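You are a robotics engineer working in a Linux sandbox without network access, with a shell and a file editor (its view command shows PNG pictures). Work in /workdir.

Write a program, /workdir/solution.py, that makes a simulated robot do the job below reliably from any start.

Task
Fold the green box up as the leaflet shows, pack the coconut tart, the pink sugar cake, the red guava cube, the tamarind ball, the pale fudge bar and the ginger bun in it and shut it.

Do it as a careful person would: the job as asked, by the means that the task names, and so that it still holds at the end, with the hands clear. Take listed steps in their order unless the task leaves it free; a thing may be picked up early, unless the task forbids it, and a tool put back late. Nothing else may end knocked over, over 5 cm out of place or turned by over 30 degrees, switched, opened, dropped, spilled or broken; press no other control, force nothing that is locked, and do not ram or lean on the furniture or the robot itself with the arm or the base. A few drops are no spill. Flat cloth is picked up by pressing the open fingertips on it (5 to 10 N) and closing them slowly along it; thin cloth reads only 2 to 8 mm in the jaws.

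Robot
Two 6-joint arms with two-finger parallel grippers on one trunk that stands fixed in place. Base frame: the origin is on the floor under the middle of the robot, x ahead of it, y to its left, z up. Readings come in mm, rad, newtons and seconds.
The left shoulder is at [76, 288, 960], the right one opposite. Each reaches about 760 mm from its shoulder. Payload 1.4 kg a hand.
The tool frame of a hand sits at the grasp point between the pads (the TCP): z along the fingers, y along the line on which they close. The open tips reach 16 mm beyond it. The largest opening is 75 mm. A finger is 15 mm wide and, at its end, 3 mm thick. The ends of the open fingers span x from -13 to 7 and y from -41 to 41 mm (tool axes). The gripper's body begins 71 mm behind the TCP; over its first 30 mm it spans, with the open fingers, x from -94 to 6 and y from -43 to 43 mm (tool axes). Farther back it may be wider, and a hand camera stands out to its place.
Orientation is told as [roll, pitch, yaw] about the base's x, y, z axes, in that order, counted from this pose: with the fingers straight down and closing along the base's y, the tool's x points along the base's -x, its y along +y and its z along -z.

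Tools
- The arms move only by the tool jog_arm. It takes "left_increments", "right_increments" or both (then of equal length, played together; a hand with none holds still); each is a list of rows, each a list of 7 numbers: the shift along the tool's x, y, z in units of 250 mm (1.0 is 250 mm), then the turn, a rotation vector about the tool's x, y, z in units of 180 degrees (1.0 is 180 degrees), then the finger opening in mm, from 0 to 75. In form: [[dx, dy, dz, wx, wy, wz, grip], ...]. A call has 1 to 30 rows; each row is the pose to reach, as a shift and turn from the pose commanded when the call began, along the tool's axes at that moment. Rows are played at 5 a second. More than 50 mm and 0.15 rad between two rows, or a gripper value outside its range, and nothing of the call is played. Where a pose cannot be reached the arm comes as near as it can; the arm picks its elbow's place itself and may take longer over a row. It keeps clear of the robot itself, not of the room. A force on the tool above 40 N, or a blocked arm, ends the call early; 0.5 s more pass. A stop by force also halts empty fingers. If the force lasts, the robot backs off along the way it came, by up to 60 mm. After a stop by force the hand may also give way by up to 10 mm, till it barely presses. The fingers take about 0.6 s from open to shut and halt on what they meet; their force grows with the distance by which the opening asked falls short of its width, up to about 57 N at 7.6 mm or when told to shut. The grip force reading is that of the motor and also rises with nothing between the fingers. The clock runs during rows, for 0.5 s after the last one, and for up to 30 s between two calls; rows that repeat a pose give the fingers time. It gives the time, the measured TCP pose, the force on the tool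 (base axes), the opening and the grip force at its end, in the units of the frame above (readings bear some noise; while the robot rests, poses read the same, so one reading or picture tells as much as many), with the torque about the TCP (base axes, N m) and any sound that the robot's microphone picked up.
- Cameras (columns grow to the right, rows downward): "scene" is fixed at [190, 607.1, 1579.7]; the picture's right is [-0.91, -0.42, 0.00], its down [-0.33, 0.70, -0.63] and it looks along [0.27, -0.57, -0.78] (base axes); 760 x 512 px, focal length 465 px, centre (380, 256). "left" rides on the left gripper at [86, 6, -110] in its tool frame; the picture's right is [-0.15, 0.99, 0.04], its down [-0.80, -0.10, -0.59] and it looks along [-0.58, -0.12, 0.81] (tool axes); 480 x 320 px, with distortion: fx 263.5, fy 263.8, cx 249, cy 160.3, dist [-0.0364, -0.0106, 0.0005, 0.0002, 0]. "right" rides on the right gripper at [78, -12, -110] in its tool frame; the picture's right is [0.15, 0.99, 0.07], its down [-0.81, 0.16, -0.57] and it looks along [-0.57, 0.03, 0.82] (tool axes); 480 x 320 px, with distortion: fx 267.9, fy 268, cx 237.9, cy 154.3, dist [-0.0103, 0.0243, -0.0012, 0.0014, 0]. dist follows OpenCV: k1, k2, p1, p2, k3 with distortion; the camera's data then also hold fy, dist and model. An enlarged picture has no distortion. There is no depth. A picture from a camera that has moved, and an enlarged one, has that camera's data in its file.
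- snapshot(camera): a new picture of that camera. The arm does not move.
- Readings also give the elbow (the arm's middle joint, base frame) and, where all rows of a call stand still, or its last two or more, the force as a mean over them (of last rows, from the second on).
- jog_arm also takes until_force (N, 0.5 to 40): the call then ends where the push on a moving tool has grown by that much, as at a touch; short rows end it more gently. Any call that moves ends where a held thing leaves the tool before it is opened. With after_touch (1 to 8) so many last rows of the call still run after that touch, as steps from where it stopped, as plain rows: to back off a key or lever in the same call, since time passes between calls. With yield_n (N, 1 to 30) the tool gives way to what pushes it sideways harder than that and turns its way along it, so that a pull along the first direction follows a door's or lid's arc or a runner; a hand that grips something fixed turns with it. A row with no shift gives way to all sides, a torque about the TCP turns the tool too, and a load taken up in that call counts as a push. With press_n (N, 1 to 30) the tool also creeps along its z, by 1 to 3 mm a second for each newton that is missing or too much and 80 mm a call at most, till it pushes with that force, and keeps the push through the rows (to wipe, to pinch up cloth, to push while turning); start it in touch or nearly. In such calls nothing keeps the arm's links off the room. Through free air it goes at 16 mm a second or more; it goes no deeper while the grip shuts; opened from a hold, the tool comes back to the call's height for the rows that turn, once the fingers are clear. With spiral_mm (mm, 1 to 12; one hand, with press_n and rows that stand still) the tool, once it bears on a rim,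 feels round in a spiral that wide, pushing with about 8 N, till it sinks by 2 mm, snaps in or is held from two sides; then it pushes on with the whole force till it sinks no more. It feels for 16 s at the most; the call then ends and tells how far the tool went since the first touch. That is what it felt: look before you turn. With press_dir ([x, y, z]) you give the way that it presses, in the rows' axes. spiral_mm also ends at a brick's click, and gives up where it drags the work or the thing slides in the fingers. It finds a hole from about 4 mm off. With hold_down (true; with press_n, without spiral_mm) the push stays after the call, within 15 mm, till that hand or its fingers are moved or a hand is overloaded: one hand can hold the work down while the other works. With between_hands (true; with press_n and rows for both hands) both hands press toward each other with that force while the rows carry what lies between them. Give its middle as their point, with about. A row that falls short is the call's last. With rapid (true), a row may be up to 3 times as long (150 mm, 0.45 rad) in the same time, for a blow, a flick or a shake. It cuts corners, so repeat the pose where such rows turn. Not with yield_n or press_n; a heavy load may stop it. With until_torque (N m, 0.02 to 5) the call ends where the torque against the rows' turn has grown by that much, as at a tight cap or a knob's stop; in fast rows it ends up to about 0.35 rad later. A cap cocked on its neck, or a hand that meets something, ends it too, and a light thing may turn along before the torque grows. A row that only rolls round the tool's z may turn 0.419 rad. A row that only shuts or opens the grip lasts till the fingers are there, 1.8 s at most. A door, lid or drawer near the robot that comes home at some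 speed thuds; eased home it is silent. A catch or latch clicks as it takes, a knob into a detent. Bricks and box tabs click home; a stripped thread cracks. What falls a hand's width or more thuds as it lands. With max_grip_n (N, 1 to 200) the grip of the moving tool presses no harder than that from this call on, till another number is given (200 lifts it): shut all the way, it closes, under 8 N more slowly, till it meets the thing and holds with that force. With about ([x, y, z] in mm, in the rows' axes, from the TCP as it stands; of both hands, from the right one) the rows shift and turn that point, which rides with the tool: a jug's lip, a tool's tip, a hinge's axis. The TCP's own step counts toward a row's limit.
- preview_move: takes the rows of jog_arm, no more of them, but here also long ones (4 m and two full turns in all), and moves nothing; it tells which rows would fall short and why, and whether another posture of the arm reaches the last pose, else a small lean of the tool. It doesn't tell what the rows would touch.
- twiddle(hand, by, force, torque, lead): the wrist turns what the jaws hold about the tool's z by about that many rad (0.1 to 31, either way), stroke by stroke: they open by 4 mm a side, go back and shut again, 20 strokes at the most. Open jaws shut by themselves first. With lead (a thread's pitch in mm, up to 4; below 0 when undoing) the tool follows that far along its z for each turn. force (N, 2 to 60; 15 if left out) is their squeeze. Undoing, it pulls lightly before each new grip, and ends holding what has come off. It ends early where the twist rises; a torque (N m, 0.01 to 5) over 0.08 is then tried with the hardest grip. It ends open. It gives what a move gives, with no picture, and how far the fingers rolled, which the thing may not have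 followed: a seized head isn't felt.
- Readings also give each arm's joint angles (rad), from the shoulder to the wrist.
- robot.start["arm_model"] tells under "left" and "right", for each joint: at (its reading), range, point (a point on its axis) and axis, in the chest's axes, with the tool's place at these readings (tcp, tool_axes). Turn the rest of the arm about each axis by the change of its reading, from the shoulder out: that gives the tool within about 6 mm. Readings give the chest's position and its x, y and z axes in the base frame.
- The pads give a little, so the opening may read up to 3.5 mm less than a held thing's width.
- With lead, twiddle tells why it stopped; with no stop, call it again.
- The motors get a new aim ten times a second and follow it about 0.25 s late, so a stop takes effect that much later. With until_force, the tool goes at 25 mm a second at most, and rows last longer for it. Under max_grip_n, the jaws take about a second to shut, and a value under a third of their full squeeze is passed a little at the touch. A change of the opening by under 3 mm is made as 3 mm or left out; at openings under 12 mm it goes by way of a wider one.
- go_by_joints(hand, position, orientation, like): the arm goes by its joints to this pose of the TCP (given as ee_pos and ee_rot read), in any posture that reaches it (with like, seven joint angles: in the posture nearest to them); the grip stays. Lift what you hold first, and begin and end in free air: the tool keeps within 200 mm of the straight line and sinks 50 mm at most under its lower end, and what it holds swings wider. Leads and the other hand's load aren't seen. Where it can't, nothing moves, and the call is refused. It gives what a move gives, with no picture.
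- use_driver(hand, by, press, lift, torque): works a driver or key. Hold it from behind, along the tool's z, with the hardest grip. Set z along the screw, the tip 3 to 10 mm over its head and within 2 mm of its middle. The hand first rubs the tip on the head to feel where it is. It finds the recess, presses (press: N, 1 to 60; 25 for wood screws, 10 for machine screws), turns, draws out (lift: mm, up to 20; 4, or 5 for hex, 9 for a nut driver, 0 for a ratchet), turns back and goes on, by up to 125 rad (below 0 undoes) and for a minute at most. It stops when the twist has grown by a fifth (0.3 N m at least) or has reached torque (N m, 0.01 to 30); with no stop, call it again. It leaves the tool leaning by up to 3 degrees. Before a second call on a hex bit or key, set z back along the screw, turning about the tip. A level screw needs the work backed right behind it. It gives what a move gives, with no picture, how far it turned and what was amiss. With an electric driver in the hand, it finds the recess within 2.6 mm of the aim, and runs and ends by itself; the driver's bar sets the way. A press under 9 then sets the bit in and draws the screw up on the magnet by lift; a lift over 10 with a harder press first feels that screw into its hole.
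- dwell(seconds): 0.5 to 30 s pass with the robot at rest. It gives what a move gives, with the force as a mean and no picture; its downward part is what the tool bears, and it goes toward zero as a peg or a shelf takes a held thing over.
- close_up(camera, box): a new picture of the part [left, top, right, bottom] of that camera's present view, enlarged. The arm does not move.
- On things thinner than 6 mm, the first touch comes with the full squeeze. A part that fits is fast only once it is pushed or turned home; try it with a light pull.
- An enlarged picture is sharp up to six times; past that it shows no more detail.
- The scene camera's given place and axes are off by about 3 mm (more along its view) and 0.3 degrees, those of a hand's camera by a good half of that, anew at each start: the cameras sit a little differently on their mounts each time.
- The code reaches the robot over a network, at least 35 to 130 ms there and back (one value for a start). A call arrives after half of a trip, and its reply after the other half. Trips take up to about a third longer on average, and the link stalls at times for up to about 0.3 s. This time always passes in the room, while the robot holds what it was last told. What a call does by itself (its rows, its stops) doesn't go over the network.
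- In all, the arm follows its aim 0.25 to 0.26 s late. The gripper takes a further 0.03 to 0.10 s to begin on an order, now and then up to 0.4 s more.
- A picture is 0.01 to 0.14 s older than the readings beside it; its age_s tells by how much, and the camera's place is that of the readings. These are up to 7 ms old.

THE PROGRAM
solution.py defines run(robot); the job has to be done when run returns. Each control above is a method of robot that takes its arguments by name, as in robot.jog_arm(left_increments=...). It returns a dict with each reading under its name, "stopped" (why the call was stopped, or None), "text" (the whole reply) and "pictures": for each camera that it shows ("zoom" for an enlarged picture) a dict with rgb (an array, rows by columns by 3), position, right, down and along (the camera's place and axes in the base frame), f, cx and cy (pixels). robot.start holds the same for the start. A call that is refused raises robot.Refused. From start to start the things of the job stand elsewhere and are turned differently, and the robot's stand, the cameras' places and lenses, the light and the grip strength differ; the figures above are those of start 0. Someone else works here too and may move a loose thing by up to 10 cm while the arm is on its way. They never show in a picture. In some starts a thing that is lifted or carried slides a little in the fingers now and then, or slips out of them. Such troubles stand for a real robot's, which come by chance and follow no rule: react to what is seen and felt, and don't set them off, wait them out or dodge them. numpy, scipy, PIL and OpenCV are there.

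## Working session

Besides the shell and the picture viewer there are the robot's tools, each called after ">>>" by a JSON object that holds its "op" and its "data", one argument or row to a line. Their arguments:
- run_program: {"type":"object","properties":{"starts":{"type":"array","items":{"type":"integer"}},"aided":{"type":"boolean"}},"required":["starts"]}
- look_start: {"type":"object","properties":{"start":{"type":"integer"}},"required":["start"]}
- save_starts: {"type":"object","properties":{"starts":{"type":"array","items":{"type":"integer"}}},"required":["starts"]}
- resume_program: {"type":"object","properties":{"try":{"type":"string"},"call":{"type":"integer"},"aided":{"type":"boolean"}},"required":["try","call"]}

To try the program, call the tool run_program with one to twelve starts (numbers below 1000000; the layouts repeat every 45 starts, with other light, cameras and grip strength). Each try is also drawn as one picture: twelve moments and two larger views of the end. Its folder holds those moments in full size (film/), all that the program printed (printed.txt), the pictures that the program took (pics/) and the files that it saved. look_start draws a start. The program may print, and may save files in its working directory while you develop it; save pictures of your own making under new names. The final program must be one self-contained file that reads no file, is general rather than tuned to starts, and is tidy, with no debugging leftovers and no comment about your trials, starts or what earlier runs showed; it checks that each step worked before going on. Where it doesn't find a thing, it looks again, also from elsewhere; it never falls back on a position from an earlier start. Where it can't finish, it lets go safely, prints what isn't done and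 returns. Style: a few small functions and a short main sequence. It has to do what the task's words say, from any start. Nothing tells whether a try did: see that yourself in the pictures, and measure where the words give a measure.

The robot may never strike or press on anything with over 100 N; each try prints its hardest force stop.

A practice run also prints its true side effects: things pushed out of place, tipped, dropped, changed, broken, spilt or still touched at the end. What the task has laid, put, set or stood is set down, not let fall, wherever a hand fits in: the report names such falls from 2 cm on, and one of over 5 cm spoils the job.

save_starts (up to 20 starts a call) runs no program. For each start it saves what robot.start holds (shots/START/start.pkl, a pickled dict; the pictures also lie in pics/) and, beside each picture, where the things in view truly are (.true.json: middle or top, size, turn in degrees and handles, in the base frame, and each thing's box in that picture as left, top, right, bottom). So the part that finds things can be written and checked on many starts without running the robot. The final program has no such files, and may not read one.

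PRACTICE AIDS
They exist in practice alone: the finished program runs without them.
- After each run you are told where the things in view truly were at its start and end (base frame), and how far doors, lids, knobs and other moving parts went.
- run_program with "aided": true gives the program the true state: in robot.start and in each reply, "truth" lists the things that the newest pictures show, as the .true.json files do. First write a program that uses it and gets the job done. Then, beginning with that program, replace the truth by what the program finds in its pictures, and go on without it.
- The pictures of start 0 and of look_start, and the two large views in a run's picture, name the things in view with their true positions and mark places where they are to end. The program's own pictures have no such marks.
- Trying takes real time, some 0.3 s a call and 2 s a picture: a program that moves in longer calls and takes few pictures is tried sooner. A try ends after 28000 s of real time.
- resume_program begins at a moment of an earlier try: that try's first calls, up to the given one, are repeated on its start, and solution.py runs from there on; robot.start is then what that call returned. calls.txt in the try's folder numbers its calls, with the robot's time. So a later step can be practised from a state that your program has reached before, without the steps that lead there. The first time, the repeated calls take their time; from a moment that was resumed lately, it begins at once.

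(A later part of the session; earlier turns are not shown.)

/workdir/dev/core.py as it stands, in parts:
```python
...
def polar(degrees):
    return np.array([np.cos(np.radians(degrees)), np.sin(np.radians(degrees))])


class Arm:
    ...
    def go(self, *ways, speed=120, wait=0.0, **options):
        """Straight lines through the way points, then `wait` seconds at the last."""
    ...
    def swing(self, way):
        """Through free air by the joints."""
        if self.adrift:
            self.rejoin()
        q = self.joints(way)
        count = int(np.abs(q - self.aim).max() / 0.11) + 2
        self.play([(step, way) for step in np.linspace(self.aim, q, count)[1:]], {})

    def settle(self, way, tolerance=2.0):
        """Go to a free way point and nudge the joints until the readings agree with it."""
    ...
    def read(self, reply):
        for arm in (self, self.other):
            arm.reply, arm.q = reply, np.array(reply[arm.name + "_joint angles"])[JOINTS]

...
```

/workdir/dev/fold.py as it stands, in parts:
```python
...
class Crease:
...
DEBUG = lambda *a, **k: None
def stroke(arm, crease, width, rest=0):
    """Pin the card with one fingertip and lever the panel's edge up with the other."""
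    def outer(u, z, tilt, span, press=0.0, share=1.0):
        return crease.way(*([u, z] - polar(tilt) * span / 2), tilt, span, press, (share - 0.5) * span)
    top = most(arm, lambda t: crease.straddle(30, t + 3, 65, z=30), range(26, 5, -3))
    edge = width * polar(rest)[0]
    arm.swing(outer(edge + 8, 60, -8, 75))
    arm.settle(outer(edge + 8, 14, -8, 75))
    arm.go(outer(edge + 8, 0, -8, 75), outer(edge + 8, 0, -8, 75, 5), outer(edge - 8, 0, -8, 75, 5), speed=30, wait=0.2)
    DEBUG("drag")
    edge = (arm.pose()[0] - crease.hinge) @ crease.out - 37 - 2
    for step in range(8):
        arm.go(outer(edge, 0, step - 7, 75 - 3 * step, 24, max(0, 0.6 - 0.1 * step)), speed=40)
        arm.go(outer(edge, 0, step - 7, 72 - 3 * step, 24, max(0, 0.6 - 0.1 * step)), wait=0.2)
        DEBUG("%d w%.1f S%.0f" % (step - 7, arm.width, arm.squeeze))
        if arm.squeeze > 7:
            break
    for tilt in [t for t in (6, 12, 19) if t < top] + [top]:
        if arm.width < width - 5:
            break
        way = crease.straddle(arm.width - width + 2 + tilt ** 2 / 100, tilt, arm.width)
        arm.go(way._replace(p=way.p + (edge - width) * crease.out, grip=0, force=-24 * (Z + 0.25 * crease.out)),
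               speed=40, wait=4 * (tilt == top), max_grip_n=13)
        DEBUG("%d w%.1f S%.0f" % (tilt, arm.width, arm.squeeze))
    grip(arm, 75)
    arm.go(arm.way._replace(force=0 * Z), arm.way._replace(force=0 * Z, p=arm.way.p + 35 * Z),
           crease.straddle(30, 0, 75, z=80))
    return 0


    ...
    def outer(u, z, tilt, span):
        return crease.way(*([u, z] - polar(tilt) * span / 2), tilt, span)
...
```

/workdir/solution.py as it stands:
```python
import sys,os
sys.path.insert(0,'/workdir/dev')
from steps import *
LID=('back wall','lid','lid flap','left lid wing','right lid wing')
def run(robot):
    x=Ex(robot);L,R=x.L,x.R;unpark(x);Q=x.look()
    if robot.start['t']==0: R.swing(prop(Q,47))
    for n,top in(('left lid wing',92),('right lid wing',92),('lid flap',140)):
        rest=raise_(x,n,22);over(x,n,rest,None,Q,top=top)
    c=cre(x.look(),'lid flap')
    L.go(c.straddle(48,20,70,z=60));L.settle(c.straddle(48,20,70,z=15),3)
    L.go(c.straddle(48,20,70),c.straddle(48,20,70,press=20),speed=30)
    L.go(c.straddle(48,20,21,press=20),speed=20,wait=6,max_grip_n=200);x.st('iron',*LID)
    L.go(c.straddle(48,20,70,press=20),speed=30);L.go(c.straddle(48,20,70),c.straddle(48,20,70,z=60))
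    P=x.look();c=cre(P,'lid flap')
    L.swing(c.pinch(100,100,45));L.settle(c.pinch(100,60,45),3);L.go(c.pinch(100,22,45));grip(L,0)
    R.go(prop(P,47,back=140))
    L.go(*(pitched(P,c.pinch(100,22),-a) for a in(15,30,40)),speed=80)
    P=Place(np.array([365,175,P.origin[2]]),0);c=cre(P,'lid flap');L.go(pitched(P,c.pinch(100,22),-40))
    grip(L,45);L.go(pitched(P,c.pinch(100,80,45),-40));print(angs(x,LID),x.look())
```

>>> {"op": "resume_program", "data": {
  "try": "065_start0",
  "call": 602,
  "aided": true
}}

```text
start 0: the program crashed; ended at 825 s after 54 calls; force stops 5, the hardest at 41 N; side effects: sweet box is still touched; picture: runs/080_start0/film.png
truly, at the start (base frame, mm): green box middle [428.0, 93.0, 738.0], turned 19.0 degrees; coconut tart middle [664.0, -187.0, 751.0], turned -24.0 degrees; green box inside top [427.0, 95.0, 739.0], turned 19.0 degrees; pink sugar cake middle [620.0, -255.0, 752.0], turned -53.0 degrees; red guava cube middle [514.0, -202.0, 752.0], turned 165.0 degrees; tamarind ball middle [566.0, -325.0, 753.0], turned 88.0 degrees; pale fudge bar middle [590.0, -146.0, 750.0], turned -166.0 degrees; ginger bun middle [499.0, -278.0, 752.0], turned 173.0 degrees; green box left side middle [307.0, 51.0, 738.0], turned to 0.0 degrees (shut 90.0, open 0.0); green box left back ear middle [273.0, 149.0, 738.0], turned to 0.0 degrees (shut 90.0, open 0.0); green box left front ear middle [341.0, -48.0, 738.0], turned to 0.0 degrees (shut 90.0, open 0.0); green box back wall middle [394.0, 191.0, 738.0], turned to -0.0 degrees (shut 90.0, open 0.0); green box front wall middle [462.0, -4.0, 738.0], turned to -0.0 degrees (shut 90.0, open 0.0); green box wall top middle [470.0, -28.0, 738.0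], turned to -0.0 degrees (shut 90.0, open 0.0); green box left lid wing middle [249.0, 248.0, 738.0], turned to 0.0 degrees (shut 90.0, open 0.0); green box inner wall middle [478.0, -51.0, 738.0], turned to 0.0 degrees (shut 90.0, open 0.0)
truly, at the end (base frame, mm): green box middle [387.0, 194.0, 794.0], turned -1.0 degrees; coconut tart middle [664.0, -187.0, 751.0], turned -24.0 degrees; green box inside top [387.0, 196.0, 794.0], turned -1.0 degrees; pink sugar cake middle [620.0, -255.0, 752.0], turned -53.0 degrees; red guava cube middle [514.0, -202.0, 752.0], turned 165.0 degrees; tamarind ball middle [566.0, -325.0, 753.0], turned 88.0 degrees; pale fudge bar middle [590.0, -146.0, 750.0], turned -166.0 degrees; ginger bun middle [499.0, -278.0, 752.0], turned 173.0 degrees; green box inner wall middle [387.0, 156.0, 863.0], turned to 97.9 degrees (shut 90.0, open 0.0); green box front wall middle [387.0, 150.0, 867.0], turned to 89.4 degrees (shut 90.0, open 0.0); green box left front ear middle [307.0, 154.0, 864.0], turned to 89.5 degrees (shut 90.0, open 0.0); green box wall top middle [387.0, 167.0, 880.0], turned to 81.0 degrees (shut 90.0, open 0.0); green box left lid wing middle [272.0, 378.0, 738.0], turned to 0.5 degrees (shut 90.0, open 0.0); green box left side middle [281.0, 211.0, 810.0], turned to 89.5 degrees (shut 90.0, open 0.0); green box lid middle [390.0, 373.0, 738.0], turned to 0.1 degrees (shut 90.0, open 0.0); green box left back ear middle [306.0, 268.0, 755.0], turned to 87.6 degrees (shut 90.0, open 0.0)
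truly, parts that move: green box left side turns from 90 (shut) to 0 (open) degrees: 0 at the start, 0 to 89.5 on the way, 89.5 at the end; green box left back ear turns from 90 (shut) to 0 (open) degrees: 0 at the start, 0 to 87.6 on the way, 87.6 at the end; green box left front ear turns from 90 (shut) to 0 (open) degrees: 0 at the start, 0 to 89.5 on the way, 89.5 at the end; green box back wall turns from 90 (shut) to 0 (open) degrees: -0 at the start, -0 to 44.5 on the way, 44.4 at the end; green box front wall turns from 90 (shut) to 0 (open) degrees: -0 at the start, -0 to 89.4 on the way, 89.4 at the end; green box wall top turns from 90 (shut) to 0 (open) degrees: -0 at the start, -0 to 81 on the way, 81 at the end; green box left lid wing turns from 90 (shut) to 0 (open) degrees: 0 at the start, 0 to 0.5 on the way, 0.5 at the end; green box inner wall turns from 90 (shut) to 0 (open) degrees: 0 at the start, 0 to 97.9 on the way, 97.9 at the end
STATE OFF 1.9
rest 0
drag e -19 -3 -5 r 0 4 0 F -7 0 7 | 0.5
stopped in row 8 (left hand): the force on the tool passed its limit at 41 N (the readings are from after the stop); the commanded pose is now the measured one
rest 0.5
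drag e -18 -2 -5 r -1 4 0 F -7 -1 8 | 0.5
stopped in row 8 (left hand): the force on the tool passed its limit at 41 N (the readings are from after the stop); the commanded pose is now the measured one
rest 0.5
drag e -18 -2 -5 r 0 4 0 F -6 0 7 | 0.5
stopped in row 8 (left hand): the force on the tool passed its limit at 41 N (the readings are from after the stop); the commanded pose is now the measured one
rest 0.5
drag e -18 -3 -4 r 0 4 0 F -6 0 7 | 0.5
stopped in row 8 (left hand): the force on the tool passed its limit at 40 N (the readings are from after the stop); the commanded pose is now the measured one
rest 0.5
drag e -17 -3 -5 r -1 4 0 F -5 0 8 | 0.5
stopped in row 8 (left hand): the force on the tool passed its limit at 41 N (the readings are from after the stop); the commanded pose is now the measured one
AttributeError: 'NoneType' object has no attribute 'radians'

The above exception was the direct cause of the following exception:

Traceback (most recent call last):
  File "solution.py", line 9, in run
    rest=raise_(x,n,22);over(x,n,rest,None,Q,top=top)
                        ~~~~^^^^^^^^^^^^^^^^^^^^^^^^^
  File "/workdir/dev/steps.py", line 18, in over
    r=catch(L,c,PAN[n][3],rest);print('r',r)
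  File "/workdir/dev/fold.py", line 90, in catch
    edge, top = width * polar(rest)
                        ~~~~~^^^^^^
  File "/workdir/dev/core.py", line 38, in polar
    return np.array([np.cos(np.radians(degrees)), np.sin(np.radians(degrees))])
                            ~~~~~~~~~~^^^^^^^^^
TypeError: loop of ufunc does not support argument 0 of type NoneType which has no callable radians method
```

```bash
cd /workdir && head -30 runs/080_start0/printed.txt | cut -c1-100
```

```text
STATE OFF 1.9
rest 0
drag e -19 -3 -5 r 0 4 0 F -7 0 7 | 0.5
stopped in row 8 (left hand): the force on the tool passed its limit at 41 N (the readings are from 
rest 0.5
drag e -18 -2 -5 r -1 4 0 F -7 -1 8 | 0.5
stopped in row 8 (left hand): the force on the tool passed its limit at 41 N (the readings are from 
rest 0.5
drag e -18 -2 -5 r 0 4 0 F -6 0 7 | 0.5
stopped in row 8 (left hand): the force on the tool passed its limit at 41 N (the readings are from 
rest 0.5
drag e -18 -3 -4 r 0 4 0 F -6 0 7 | 0.5
stopped in row 8 (left hand): the force on the tool passed its limit at 40 N (the readings are from 
rest 0.5
drag e -17 -3 -5 r -1 4 0 F -5 0 8 | 0.5
stopped in row 8 (left hand): the force on the tool passed its limit at 41 N (the readings are from 
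AttributeError: 'NoneType' object has no attribute 'radians'

The above exception was the direct cause of the following exception:

Traceback (most recent call last):
  File "solution.py", line 9, in run
    rest=raise_(x,n,22);over(x,n,rest,None,Q,top=top)
                        ~~~~^^^^^^^^^^^^^^^^^^^^^^^^^
  File "/workdir/dev/steps.py", line 18, in over
    r=catch(L,c,PAN[n][3],rest);print('r',r)
```

```bash
cd /workdir && python3 - <<'E'
s=open('dev/fold.py').read()
a=s.index("    edge = width * polar(rest)[0]\n");b=s.index("    for tilt in [t for t in (6, 12")
new='''    edge = width * polar(rest)[0] + 5
    arm.swing(outer(edge, 60, -8, 75))
    arm.settle(outer(edge, 14, -8, 75))
    arm.go(outer(edge, 0, -8, 75), outer(edge, 0, -7, 75, 24, 0.5), speed=30, max_grip_n=200)
    tilt, span = -7, 75
    while arm.squeeze < 9 and tilt < 3 and span > width + 15:
        bearing = arm.squeeze > 1.5
        tilt, span = (tilt + 0.4, span) if bearing else (tilt + 1, 75)
        arm.go(outer(edge, 0, tilt, span, 24, 0.5), speed=40)
        span -= 3.5
        arm.go(outer(edge, 0, tilt, span, 24, 0.5), wait=0.2)
        DEBUG("%.1f w%.1f S%.0f" % (tilt, arm.width, arm.squeeze))
'''
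open('dev/fold.py','w').write(s[:a]+new+s[b:])
E
python3 dev/dry.py 392 167 0 2>&1| tail -1
```

```text
{'w': (308, 'over:22', [-18.0, 152.0, 13.0], [-1.0, 0.0, -0.0], 168), 'z': (33, 'over:22', [-18.0, 152.0, 13.0], [-1.0, 0.0, -0.0], 168), 'b': (174, 'over:22', [-94.0, 99.0, 19.0], [-0.0, -1.0, -0.0], 240)}
```

>>> {"op": "resume_program", "data": {
  "try": "065_start0",
  "call": 602,
  "aided": true
}}

```text
start 0: the program crashed; ended at 912 s after 180 calls; force stops 0; side effects: sweet box is still touched; picture: runs/081_start0/film.png
truly, at the start (base frame, mm): green box middle [428.0, 93.0, 738.0], turned 19.0 degrees; coconut tart middle [664.0, -187.0, 751.0], turned -24.0 degrees; green box inside top [427.0, 95.0, 739.0], turned 19.0 degrees; pink sugar cake middle [620.0, -255.0, 752.0], turned -53.0 degrees; red guava cube middle [514.0, -202.0, 752.0], turned 165.0 degrees; tamarind ball middle [566.0, -325.0, 753.0], turned 88.0 degrees; pale fudge bar middle [590.0, -146.0, 750.0], turned -166.0 degrees; ginger bun middle [499.0, -278.0, 752.0], turned 173.0 degrees; green box left side middle [307.0, 51.0, 738.0], turned to 0.0 degrees (shut 90.0, open 0.0); green box left back ear middle [273.0, 149.0, 738.0], turned to 0.0 degrees (shut 90.0, open 0.0); green box left front ear middle [341.0, -48.0, 738.0], turned to 0.0 degrees (shut 90.0, open 0.0); green box back wall middle [394.0, 191.0, 738.0], turned to -0.0 degrees (shut 90.0, open 0.0); green box front wall middle [462.0, -4.0, 738.0], turned to -0.0 degrees (shut 90.0, open 0.0); green box wall top middle [470.0, -28.0, 738.0], turned to -0.0 degrees (shut 90.0, open 0.0); green box left lid wing middle [249.0, 248.0, 738.0], turned to 0.0 degrees (shut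 90.0, open 0.0); green box inner wall middle [478.0, -51.0, 738.0], turned to 0.0 degrees (shut 90.0, open 0.0)
truly, at the end (base frame, mm): green box middle [370.0, 200.0, 791.0], turned 0.0 degrees; coconut tart middle [664.0, -187.0, 751.0], turned -24.0 degrees; green box inside top [370.0, 203.0, 791.0], turned 0.0 degrees; pink sugar cake middle [620.0, -255.0, 752.0], turned -53.0 degrees; red guava cube middle [514.0, -202.0, 752.0], turned 165.0 degrees; tamarind ball middle [566.0, -325.0, 753.0], turned 88.0 degrees; pale fudge bar middle [590.0, -146.0, 750.0], turned -166.0 degrees; ginger bun middle [499.0, -278.0, 752.0], turned 173.0 degrees; green box inner wall middle [370.0, 159.0, 858.0], turned to 97.9 degrees (shut 90.0, open 0.0); green box front wall middle [370.0, 153.0, 861.0], turned to 89.4 degrees (shut 90.0, open 0.0); green box wall top middle [370.0, 169.0, 876.0], turned to 81.0 degrees (shut 90.0, open 0.0); green box left lid wing middle [251.0, 384.0, 738.0], turned to 0.2 degrees (shut 90.0, open 0.0); green box left side middle [263.0, 214.0, 808.0], turned to 89.5 degrees (shut 90.0, open 0.0); green box left back ear middle [288.0, 274.0, 756.0], turned to 87.5 degrees (shut 90.0, open 0.0); green box right side middle [477.0, 215.0, 808.0], turned to 89.9 degrees (shut 90.0, open 0.0); green box lid middle [369.0, 382.0, 738.0], turned to -0.0 degrees (shut 90.0, open 0.0)
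truly, parts that move: green box left side turns from 90 (shut) to 0 (open) degrees: 0 at the start, 0 to 89.5 on the way, 89.5 at the end; green box left back ear turns from 90 (shut) to 0 (open) degrees: 0 at the start, 0 to 87.6 on the way, 87.5 at the end; green box left front ear turns from 90 (shut) to 0 (open) degrees: 0 at the start, 0 to 89.5 on the way, 89.5 at the end; green box back wall turns from 90 (shut) to 0 (open) degrees: -0 at the start, -0 to 44.5 on the way, 44.4 at the end; green box front wall turns from 90 (shut) to 0 (open) degrees: -0 at the start, -0 to 89.4 on the way, 89.4 at the end; green box wall top turns from 90 (shut) to 0 (open) degrees: -0 at the start, -0 to 81 on the way, 81 at the end; green box left lid wing turns from 90 (shut) to 0 (open) degrees: 0 at the start, 0 to 0.5 on the way, 0.2 at the end; green box inner wall turns from 90 (shut) to 0 (open) degrees: 0 at the start, 0 to 97.9 on the way, 97.9 at the end
5
2.0 w71.5 S0 e -1 -1 0 r -1 0 0 F 0 2 22 | 0.5
3.0 w71.5 S0 e -2 -1 2 r 0 0 0 F 0 2 22 | 0.5
6 w46.0 S0 e 9 0 -6 r 0 -1 1 F -4 0 16 | 0.5
12 w24.4 S0 e 27 1 -7 r 0 -4 2 F -3 -1 12 | 0.5
est 0
rest 0.5
-6.0 w71.1 S0 e -10 -1 -4 r 0 2 1 F 6 -1 17 | 0.5
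-5.0 w71.1 S0 e -9 -2 -4 r 0 2 1 F 5 1 17 | 0.5
-4.0 w71.1 S0 e -9 -2 -4 r 0 2 1 F 6 1 16 | 0.5
-3.0 w71.3 S0 e -7 -1 -4 r 0 2 0 F 6 0 16 | 0.5
-2.0 w71.5 S0 e -5 -2 -4 r 0 1 0 F 6 1 16 | 0.5
-1.0 w71.7 S0 e -1 -1 -3 r 0 0 0 F 4 2 15 | 0.5
0.0 w71.7 S1 e 0 -1 -2 r 0 -1 0 F 2 1 17 | 0.3
1.0 w71.7 S1 e 1 -1 -1 r 0 -1 0 F 2 2 17 | 0.3
2.0 w71.3 S0 e 1 -1 0 r -1 -1 0 F 0 2 20 | 0.3
3.0 w71.5 S0 e 0 -1 2 r -1 -1 0 F 0 1 23 | 0.2
6 w46.0 S0 e 10 -1 -6 r -1 -1 1 F -4 -1 16 | 0.2
12 w27.7 S0 e 27 0 -7 r 0 -5 2 F -2 -2 14 | 0.2
est 0
rest 0.2
-6.0 w71.1 S0 e -11 -1 -5 r 1 2 1 F 5 1 18 | 0.2
-5.0 w71.1 S0 e -12 -2 -5 r 1 3 1 F 6 2 16 | 0.2
-4.0 w71.3 S0 e -11 -1 -5 r 0 3 1 F 5 1 16 | 0.2
-3.0 w71.5 S0 e -9 -1 -4 r 1 2 1 F 6 2 16 | 0.2
-2.0 w71.5 S0 e -5 -1 -4 r 0 1 0 F 4 1 17 | 0.2
-1.0 w71.5 S0 e -2 0 -3 r 0 0 0 F 1 2 18 | 0.2
0.0 w71.7 S0 e -1 -1 -2 r 0 0 0 F 2 2 19 | 0.2
1.0 w71.3 S0 e -1 0 -1 r 0 -1 0 F 1 1 18 | 0.2
2.0 w71.5 S0 e -1 0 1 r -1 -1 0 F 2 2 20 | 0.2
3.0 w71.1 S0 e -1 0 2 r -1 -1 0 F 1 2 21 | 0.2
6 w18.9 S1 e 17 1 -7 r 0 -2 2 F 0 -1 12 | 0.2
est 0
rest 0.2
left hand out of reach, approached as far as the arm can: row 9 (row 9: the arm would meet the robot's body; short by 5.0 mm and 0.017 rad)
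AttributeError: 'NoneType' object has no attribute 'radians'

The above exception was the direct cause of the following exception:

Traceback (most recent call last):
  File "solution.py", line 9, in run
    rest=raise_(x,n,22);over(x,n,rest,None,Q,top=top)
                        ~~~~^^^^^^^^^^^^^^^^^^^^^^^^^
  File "/workdir/dev/steps.py", line 18, in over
    r=catch(L,c,PAN[n][3],rest);print('r',r)
  File "/workdir/dev/fold.py", line 90, in catch
    edge, top = width * polar(rest)
                        ~~~~~^^^^^^
  File "/workdir/dev/core.py", line 38, in polar
    return np.array([np.cos(np.radians(degrees)), np.sin(np.radians(degrees))])
                            ~~~~~~~~~~^^^^^^^^^
TypeError: loop of ufunc does not support argument 0 of type NoneType which has no callable radians method
```

```bash
cd /workdir && head -42 runs/081_start0/printed.txt | cut -c1-70
```

```text
STATE OFF 1.9
rest 0
-6.0 w70.6 S0 e -12 -1 -5 r 0 3 1 F 6 0 18 | 0.5
-5.0 w70.8 S0 e -11 -1 -5 r 1 2 1 F 6 0 16 | 0.5
-4.0 w70.8 S0 e -10 -2 -5 r 0 2 1 F 6 1 19 | 0.5
-3.0 w71.3 S0 e -9 -2 -5 r 0 2 0 F 5 1 18 | 0.5
-2.0 w71.5 S0 e -5 -2 -4 r 0 1 0 F 4 0 17 | 0.5
-1.0 w71.3 S0 e -3 -1 -3 r 0 0 0 F 1 1 19 | 0.5
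0.0 w71.5 S0 e -3 -1 -2 r 0 0 0 F 2 1 19 | 0.5
1.0 w71.1 S0 e -2 -1 0 r 0 0 0 F 0 2 20 | 0.5
2.0 w71.5 S0 e -3 -1 1 r -1 0 0 F 0 2 22 | 0.5
3.0 w71.3 S0 e -3 -1 2 r -1 0 0 F 0 3 22 | 0.5
6 w45.1 S0 e 8 -1 -6 r 0 -1 1 F -4 0 18 | 0.5
12 w26.6 S0 e 27 0 -7 r -1 -5 3 F -2 0 15 | 0.5
est 0
rest 0.5
-6.0 w70.8 S0 e -11 -1 -5 r 1 3 0 F 5 1 18 | 0.5
-5.0 w71.1 S0 e -11 -1 -5 r 1 3 0 F 7 1 18 | 0.5
-4.0 w71.1 S0 e -11 -1 -5 r 1 2 0 F 6 1 18 | 0.5
-3.0 w71.5 S0 e -8 -1 -4 r 0 2 0 F 5 2 18 | 0.5
-2.0 w71.3 S0 e -6 -1 -4 r 0 1 0 F 6 0 18 | 0.5
-1.0 w71.7 S0 e -2 -1 -3 r 0 0 0 F 3 1 17 | 0.5
0.0 w71.5 S0 e -1 0 -2 r 0 -1 0 F 0 1 18 | 0.5
1.0 w71.5 S0 e -1 0 0 r 0 0 0 F 1 1 21 | 0.5
2.0 w71.5 S0 e -1 -1 0 r -1 0 0 F 0 2 22 | 0.5
3.0 w71.5 S0 e -2 -1 2 r 0 0 0 F 0 2 22 | 0.5
6 w46.0 S0 e 9 0 -6 r 0 -1 1 F -4 0 16 | 0.5
12 w24.4 S0 e 27 1 -7 r 0 -4 2 F -3 -1 12 | 0.5
est 0
rest 0.5
-6.0 w71.1 S0 e -10 -1 -4 r 0 2 1 F 6 -1 17 | 0.5
-5.0 w71.1 S0 e -9 -2 -4 r 0 2 1 F 5 1 17 | 0.5
-4.0 w71.1 S0 e -9 -2 -4 r 0 2 1 F 6 1 16 | 0.5
-3.0 w71.3 S0 e -7 -1 -4 r 0 2 0 F 6 0 16 | 0.5
-2.0 w71.5 S0 e -5 -2 -4 r 0 1 0 F 6 1 16 | 0.5
-1.0 w71.7 S0 e -1 -1 -3 r 0 0 0 F 4 2 15 | 0.5
0.0 w71.7 S1 e 0 -1 -2 r 0 -1 0 F 2 1 17 | 0.3
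1.0 w71.7 S1 e 1 -1 -1 r 0 -1 0 F 2 2 17 | 0.3
2.0 w71.3 S0 e 1 -1 0 r -1 -1 0 F 0 2 20 | 0.3
3.0 w71.5 S0 e 0 -1 2 r -1 -1 0 F 0 1 23 | 0.2
6 w46.0 S0 e 10 -1 -6 r -1 -1 1 F -4 -1 16 | 0.2
12 w27.7 S0 e 27 0 -7 r 0 -5 2 F -2 -2 14 | 0.2
```

```bash
cd /workdir && ls && ls dev && wc -l dev/*.py && cat dev/core.py
```

```text
dev
pics
runs
shots
solution.py
start0
states
__pycache__
an1.py
an2.py
back1.py
cal1.pkl
cal1.py
cal2.py
close1.py
core.py
dry.py
ex.py
fing.py
fold.py
front1.py
front2.py
keep.py
keep2.py
keep3.py
leaf.py
lib0.py
lib1.py
lower1.py
mont.py
r2.py
r3.py
reach.py
steps.py
stroke_old.py
top.py
tuck1.py
u.py
wings2.py
   23 dev/an1.py
   20 dev/an2.py
   17 dev/back1.py
   73 dev/cal1.py
   29 dev/cal2.py
   32 dev/close1.py
  186 dev/core.py
   27 dev/dry.py
   51 dev/ex.py
   19 dev/fing.py
  120 dev/fold.py
   29 dev/front1.py
   19 dev/front2.py
   21 dev/keep.py
   22 dev/keep2.py
    7 dev/keep3.py
   22 dev/leaf.py
   79 dev/lib0.py
   79 dev/lib1.py
   33 dev/lower1.py
   16 dev/mont.py
   41 dev/r2.py
   14 dev/r3.py
   23 dev/reach.py
   86 dev/steps.py
   25 dev/stroke_old.py
   16 dev/top.py
   24 dev/tuck1.py
   26 dev/u.py
   20 dev/wings2.py
 1199 total
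from collections import namedtuple

import cv2
import numpy as np
from scipy.ndimage import gaussian_filter1d, map_coordinates
from scipy.optimize import least_squares
from scipy.spatial.transform import Rotation

X, Y, Z = np.eye(3)
DOWN = np.diag([-1.0, 1.0, -1.0])
TIP = np.array([1.0, 0.0, 16.0])
JOINTS = [0, 1, 3, 4, 5, 6]
STIFFNESS = np.array([70, 70, 70, 30, 10, 10]) * 1000.0  # N mm per rad
FLEX = 0.1

# A place for the fingertips, with the opening, and the force that they apply
# at `lever` mm along the closing line.
Way = namedtuple("Way", "p R grip force lever", defaults=(0 * Z, 0.0))


class Trouble(Exception):
    """A step did not go as planned."""


def turn(axis, degrees):
    return cv2.Rodrigues(np.radians(degrees) * np.asarray(axis, float))[0]


def exp(vector):
    return cv2.Rodrigues(np.asarray(vector, float))[0]


def log(R):
    return Rotation.from_matrix(R).as_rotvec()


def polar(degrees):
    return np.array([np.cos(np.radians(degrees)), np.sin(np.radians(degrees))])


class Arm:
    """One soft arm, with its joint offsets, friction and give made up for."""

    def __init__(self, robot, name):
        self.robot, self.name, self.other = robot, name, None
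        model, chest = robot.start["arm_model"][name], np.array(robot.start["chest position"])
        self.zero, self.range, self.points, self.axes = (
            np.array(model[key])[JOINTS] for key in ("at", "range", "point", "axis"))
        self.points += chest
        self.axes /= np.linalg.norm(self.axes, axis=1, keepdims=True)
        self.tool = Rotation.from_matrix(np.transpose(model["tool_axes"])).as_matrix()
        self.tip = model["tcp"] + chest + self.tool @ TIP
        self.q = self.aim = self.command = self.zero
        self.offset = np.zeros(6)
        self.lead = np.array([[-4, -25, -19, -14, -13, -13], [4, 23, 10, 15, 14, 12]]) / 1000
        self.sense, self.nudge = np.zeros((2, 6))
        self.way = Way(*self.pose(), 75)
        self.reply, self.adrift = robot.start, False

    def forward(self, q):
        """Fingertip place, tool axes and Jacobian at these joint angles."""
        R, shift, axes, points = np.eye(3), np.zeros(3), [], []
        for axis, point, angle in zip(self.axes, self.points, q - self.zero):
            axes.append(R @ axis)
            points.append(R @ point + shift)
            step = exp(axis * angle)
            shift, R = shift + R @ (point - step @ point), R @ step
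        p = R @ self.tip + shift
        return p, R @ self.tool, np.vstack([np.cross(axes, p - points).T, np.transpose(axes)])

    def pose(self):
        return self.forward(self.q + self.offset)[:2]

    def solve(self, way, seed=None):
        """Joint readings for a way point, or None where it is out of reach."""
        if seed is None:
            x, y, _ = way.p - 170 * way.R[:, 2] - self.points[0]
            seed = np.array([np.arctan2(y, x) * self.axes[0, 2], 0.7, 1.6, 0.5, 1.57, 0])
        q = seed
        for _ in range(40):
            p, R, J = self.forward(q + self.offset)
            error = np.r_[way.p - p, 200 * log(way.R @ R.T)]
            if np.abs(error).max() < 0.05:
                return q
            J[3:] *= 200
            step = np.linalg.solve(J.T @ J + 10 * np.eye(6), J.T @ error)
            q = np.clip(q + step * min(1, 0.4 / np.abs(step).max()), *(self.range + [0.03, -0.03]).T)
        return None

    def joints(self, way, seed=None):
        q = self.solve(way, seed)
        if q is None:
            raise Trouble(f"the {self.name} hand cannot reach {np.round(way.p)}")
        return q

    def go(self, *ways, speed=120, wait=0.0, **options):
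        """Straight lines through the way points, then `wait` seconds at the last."""
        path, a, q = [], self.way, self.aim
        for b in ways:
            twist = log(b.R @ a.R.T)
            length = max(np.linalg.norm(b.p - a.p), 150 * np.linalg.norm(twist),
                         abs(b.grip - a.grip) / 1.5, 1.5 * np.linalg.norm(b.force - a.force))
            count = max(1, int(np.ceil(5 * length / speed)))
            for t in np.arange(1, count + 1) / count:
                p, _, grip, force, lever = (u + t * (v - u) for u, v in zip(a, b))
                way = Way(p, exp(t * twist) @ a.R, grip, force, lever)
                q = self.joints(way, q)
                path.append((q, way))
            a = b
        self.play(path + path[-1:] * int(5 * wait), options)

    def swing(self, way):
        """Through free air by the joints."""
        if self.adrift:
            self.rejoin()
        q = self.joints(way)
        count = int(np.abs(q - self.aim).max() / 0.11) + 2
        self.play([(step, way) for step in np.linspace(self.aim, q, count)[1:]], {})

    def settle(self, way, tolerance=2.0):
        """Go to a free way point and nudge the joints until the readings agree with it."""
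        before = self.q
        self.go(way, speed=70, wait=0.4)
        for j in np.flatnonzero((self.q - before) * self.sense > 0.01):
            side = int(self.sense[j] > 0)
            self.lead[side, j] += np.clip(self.command[j] - self.q[j] - self.lead[side, j], -0.015, 0.015) / 4
        for _ in range(4):
            if np.linalg.norm(self.pose()[0] - way.p) < tolerance:
                return
            miss = np.where(np.abs(self.aim - self.q) > 0.003, self.aim - self.q, 0)
            self.nudge = np.where(miss * self.sense < 0, 0, self.nudge + np.clip(0.8 * miss, -0.015, 0.015))
            self.sense = np.where(miss, np.sign(miss), self.sense)
            self.go(way, wait=0.2)

    def play(self, path, options):
        """Turn joint aims into rows that lead by friction and load, and run them."""
        commands, last = [(self.command, self.way.grip)], self.q
        for q, way in path:
            _, R, J = self.forward(q + self.offset)
            give = J.T @ np.r_[way.force, np.cross(way.lever * R[:, 1], way.force)] / STIFFNESS
            motor = q + FLEX * give
            if last is self.q and self.way.force.any():
                last = self.motor
            self.nudge = self.nudge * np.exp(-np.abs(motor - last) / 0.03)
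            self.sense, last = np.clip(self.sense + (motor - last) / 0.0012, -1, 1), motor
            lead = self.lead.mean(0) + self.sense * (self.lead[1] - self.lead[0]) / 2
            command = np.clip(motor + give + lead + self.nudge, *(self.range + [0.01, -0.01]).T)
            step = J @ (command - commands[-1][0])
            count = int(max(np.linalg.norm(step[:3]) / 44, np.linalg.norm(step[3:]) / 0.14)) + 1
            commands += [(c, way.grip) for c in np.linspace(commands[-1][0], command, count + 1)[1:]]
        (self.aim, self.way), self.motor = path[-1], last
        for i in range(0, len(commands) - 1, 30):
            p0, R0, _ = self.forward(commands[i][0])
            rows = []
            for self.command, grip in commands[i + 1:i + 31]:
                p, R, _ = self.forward(self.command)
                shift = R0.T @ (p - R @ TIP - p0) + TIP
                rows.append(np.r_[shift / 250, log(R0.T @ R) / np.pi, np.clip(grip, 0, 75)].tolist())
            reply = self.robot.jog_arm(**{self.name + "_increments": rows}, **options)
            self.read(reply)
            if reply["stopped"] or "out of reach" in reply["text"]:
                self.lose_track()
                raise Trouble(reply["stopped"] or [l for l in reply["text"].split("\n") if "out of reach" in l][0])

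    def read(self, reply):
        for arm in (self, self.other):
            arm.reply, arm.q = reply, np.array(reply[arm.name + "_joint angles"])[JOINTS]

    def lose_track(self):
        self.aim = self.command = self.q
        self.way, self.adrift = Way(*self.pose(), self.way.grip), True

    def rejoin(self):
        """Set the robot's own commanded pose anew, after a move that was cut short."""
        p, R, _ = self.forward(self.command)
        self.read(self.robot.go_by_joints(hand=self.name, position=(p - R @ TIP).tolist(),
                                          orientation=Rotation.from_matrix(R @ DOWN).as_euler("xyz").tolist()))
        self.adrift = False

    @property
    def width(self):
        return self.reply[self.name + "_gripper_width"]

    @property
    def squeeze(self):
        return self.reply[self.name + "_grasp_force"]
```

```bash
cd /workdir && cat dev/fold.py && echo ------- && cat dev/stroke_old.py
```

```text
from core import *


class Place(namedtuple("Place", "origin yaw")):
    """Where the box is: the table under the middle of its base, with y toward the lid."""

    @property
    def R(self):
        return turn(Z, self.yaw)

    def at(self, x, y, z=0.0):
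        return self.origin + self.R @ [x, y, z]


def upright(camera):
    """Tool axes with the fingers straight down and the hand's camera on this side."""
    return np.column_stack([camera, np.cross(camera, Z), -Z])


class Crease:
    """Hand poses across one crease. Tilt leans the hand the way that the panel folds."""

    def __init__(self, place, hinge, out, camera):
        self.hinge, self.out = place.at(*hinge), place.R @ out
        self.level = upright(place.R @ camera)

    def way(self, u, z, tilt, grip, press=0.0, lever=0.0):
        R = turn(np.cross(self.out, Z), tilt) @ self.level
        return Way(self.hinge + u * self.out + z * Z, R, grip, -press * Z, lever * self.level[:, 1] @ self.out)

    def straddle(self, inside, tilt, width, z=3.0, press=0.0):
        """The inner fingertip is this far inside the crease."""
        u, rise = polar(tilt) * width / 2
        return self.way(u - inside, z + rise, tilt, width, press, -width / 2)

    def pinch(self, angle, radius, grip=0.0, z=2.0):
        u, rise = radius * polar(angle)
        return self.way(u, z + rise, angle - 90, grip)


def most(arm, way_at, values):
    """The first of the values whose way point is within reach."""
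    for value in values:
        if arm.solve(way_at(value)) is not None:
            return value
    raise Trouble("out of reach")


def grip(arm, opening, force=200, wait=0.6):
    arm.go(arm.way._replace(grip=opening), speed=999, wait=wait, max_grip_n=force)


DEBUG = lambda *a, **k: None


def stroke(arm, crease, width, rest=0):
    """Pin the card with one fingertip and lever the panel's edge up with the other."""
    def outer(u, z, tilt, span, press=0.0, share=1.0):
        return crease.way(*([u, z] - polar(tilt) * span / 2), tilt, span, press, (share - 0.5) * span)
    top = most(arm, lambda t: crease.straddle(30, t + 3, 65, z=30), range(26, 5, -3))
    edge = width * polar(rest)[0] + 5
    arm.swing(outer(edge, 60, -8, 75))
    arm.settle(outer(edge, 14, -8, 75))
    arm.go(outer(edge, 0, -8, 75), outer(edge, 0, -7, 75, 24, 0.5), speed=30, max_grip_n=200)
    tilt, span = -7, 75
    while arm.squeeze < 9 and tilt < 3 and span > width + 15:
        bearing = arm.squeeze > 1.5
        tilt, span = (tilt + 0.4, span) if bearing else (tilt + 1, 75)
        arm.go(outer(edge, 0, tilt, span, 24, 0.5), speed=40)
        span -= 3.5
        arm.go(outer(edge, 0, tilt, span, 24, 0.5), wait=0.2)
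        DEBUG("%.1f w%.1f S%.0f" % (tilt, arm.width, arm.squeeze))
    for tilt in [t for t in (6, 12, 19) if t < top] + [top]:
        if arm.width < width - 5:
            break
        way = crease.straddle(arm.width - width + 2 + tilt ** 2 / 100, tilt, arm.width)
        arm.go(way._replace(p=way.p + (edge - width) * crease.out, grip=0, force=-24 * (Z + 0.25 * crease.out)),
               speed=40, wait=4 * (tilt == top), max_grip_n=13)
        DEBUG("%d w%.1f S%.0f" % (tilt, arm.width, arm.squeeze))
    grip(arm, 75)
    arm.go(arm.way._replace(force=0 * Z), arm.way._replace(force=0 * Z, p=arm.way.p + 35 * Z),
           crease.straddle(30, 0, 75, z=80))
    return 0


def catch(arm, crease, width, rest):
    """Take a raised panel by its faces. Gives the radius at which it is held."""
    def outer(u, z, tilt, span):
        return crease.way(*([u, z] - polar(tilt) * span / 2), tilt, span)
    edge, top = width * polar(rest)
    tilt = most(arm, lambda t: outer(edge + 20, 4, t - 3, 50), range(int(np.clip(rest - 60, -25, 0)), 10, 3))
    z = max(4, 3 + top / 2 + 17 * polar(tilt)[1])
    arm.swing(outer(edge + 25, top + 35, tilt, 55))
    arm.settle(outer(edge + 14, z + 6, tilt, 55))
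    DEBUG("pre")
    arm.go(outer(edge + 8, z, tilt, 45), outer(0.65 * edge + 3, z, tilt, 20), speed=40)
    arm.go(outer(0.3 * edge, width / 2, tilt, 0), speed=999, wait=0.6, max_grip_n=200)
    DEBUG("catch")
    if not 1 < arm.width < 5:
        raise Trouble("missed")
    return (arm.pose()[0][2] - crease.hinge[2] - 2) / polar(tilt)[0]


def follow(arm, path, push, limit, ahead=4):
    """Push along a dense path, with the force raised until the card gives way.

    The force of each way point is the unit direction to push in."""
    points, here, aside = np.array([way.p for way in path]), 0, 0 * Z
    for _ in range(len(path)):
        aim, normal = path[min(here + ahead, len(path) - 1)], path[here].force
        aside = aside - normal * (aside @ normal)
        arm.go(aim._replace(force=push * normal + aside), speed=60)
        p = arm.pose()[0]
        here = int(np.linalg.norm(points - p, axis=1).argmin())
        DEBUG("%d/%d f%.1f s%.1f" % (here, len(path), push, np.linalg.norm(aside)))
        if here >= len(path) - 2:
            return push
        aside += 0.08 * (points[here] - p)
        push = np.clip(push + 0.17 * (aim.p - p) @ normal, 0, limit)
    raise Trouble("the card does not give way")
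-------
def stroke(arm, crease, width, rest=0):
    """Pin the card with one fingertip and lever the panel's edge up with the other. Gives the angle reached."""
    inside, angle = 69 - width, 0
    top = most(arm, lambda t: crease.straddle(inside, t + 3, 75, z=40), range(24, 5, -3))
    land = crease.straddle(inside, -6, 75, z=7, press=4)
    arm.swing(crease.straddle(inside, -6, 75, z=70))
    arm.settle(crease.straddle(inside, -6, 75, z=22))
    arm.go(land._replace(force=0 * Z), land._replace(lever=-land.lever),
           crease.straddle(inside, -3, 75, press=24)._replace(lever=0.3 * land.lever), speed=30)
    grip(arm, 0, 13, 1.0)
    DEBUG("shut w%.1f S%.0f" % (arm.width, arm.squeeze))
    for tilt in [t for t in (8, 14, 20, 28) if t < top] + [top]:
        if arm.width < width - 5:
            break
        press = np.interp(tilt, [20, 36], [24, 14])
        way = crease.straddle(min(inside, arm.width - width + 2 + tilt ** 2 / 100), tilt, arm.width)
        arm.go(way._replace(grip=0, force=-press * (Z + 0.25 * crease.out)), speed=40, wait=4 * (tilt == top))
        DEBUG("%d w%.1f S%.0f" % (tilt, arm.width, arm.squeeze))
        angle = max(angle, np.degrees(np.arcsin(min(1, arm.width * polar(tilt)[1] / width))))
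    grip(arm, 75)
    arm.go(arm.way._replace(force=0 * Z), arm.way._replace(force=0 * Z, p=arm.way.p + 35 * Z),
           crease.straddle(inside, 0, 75, z=80))
    return angle
```

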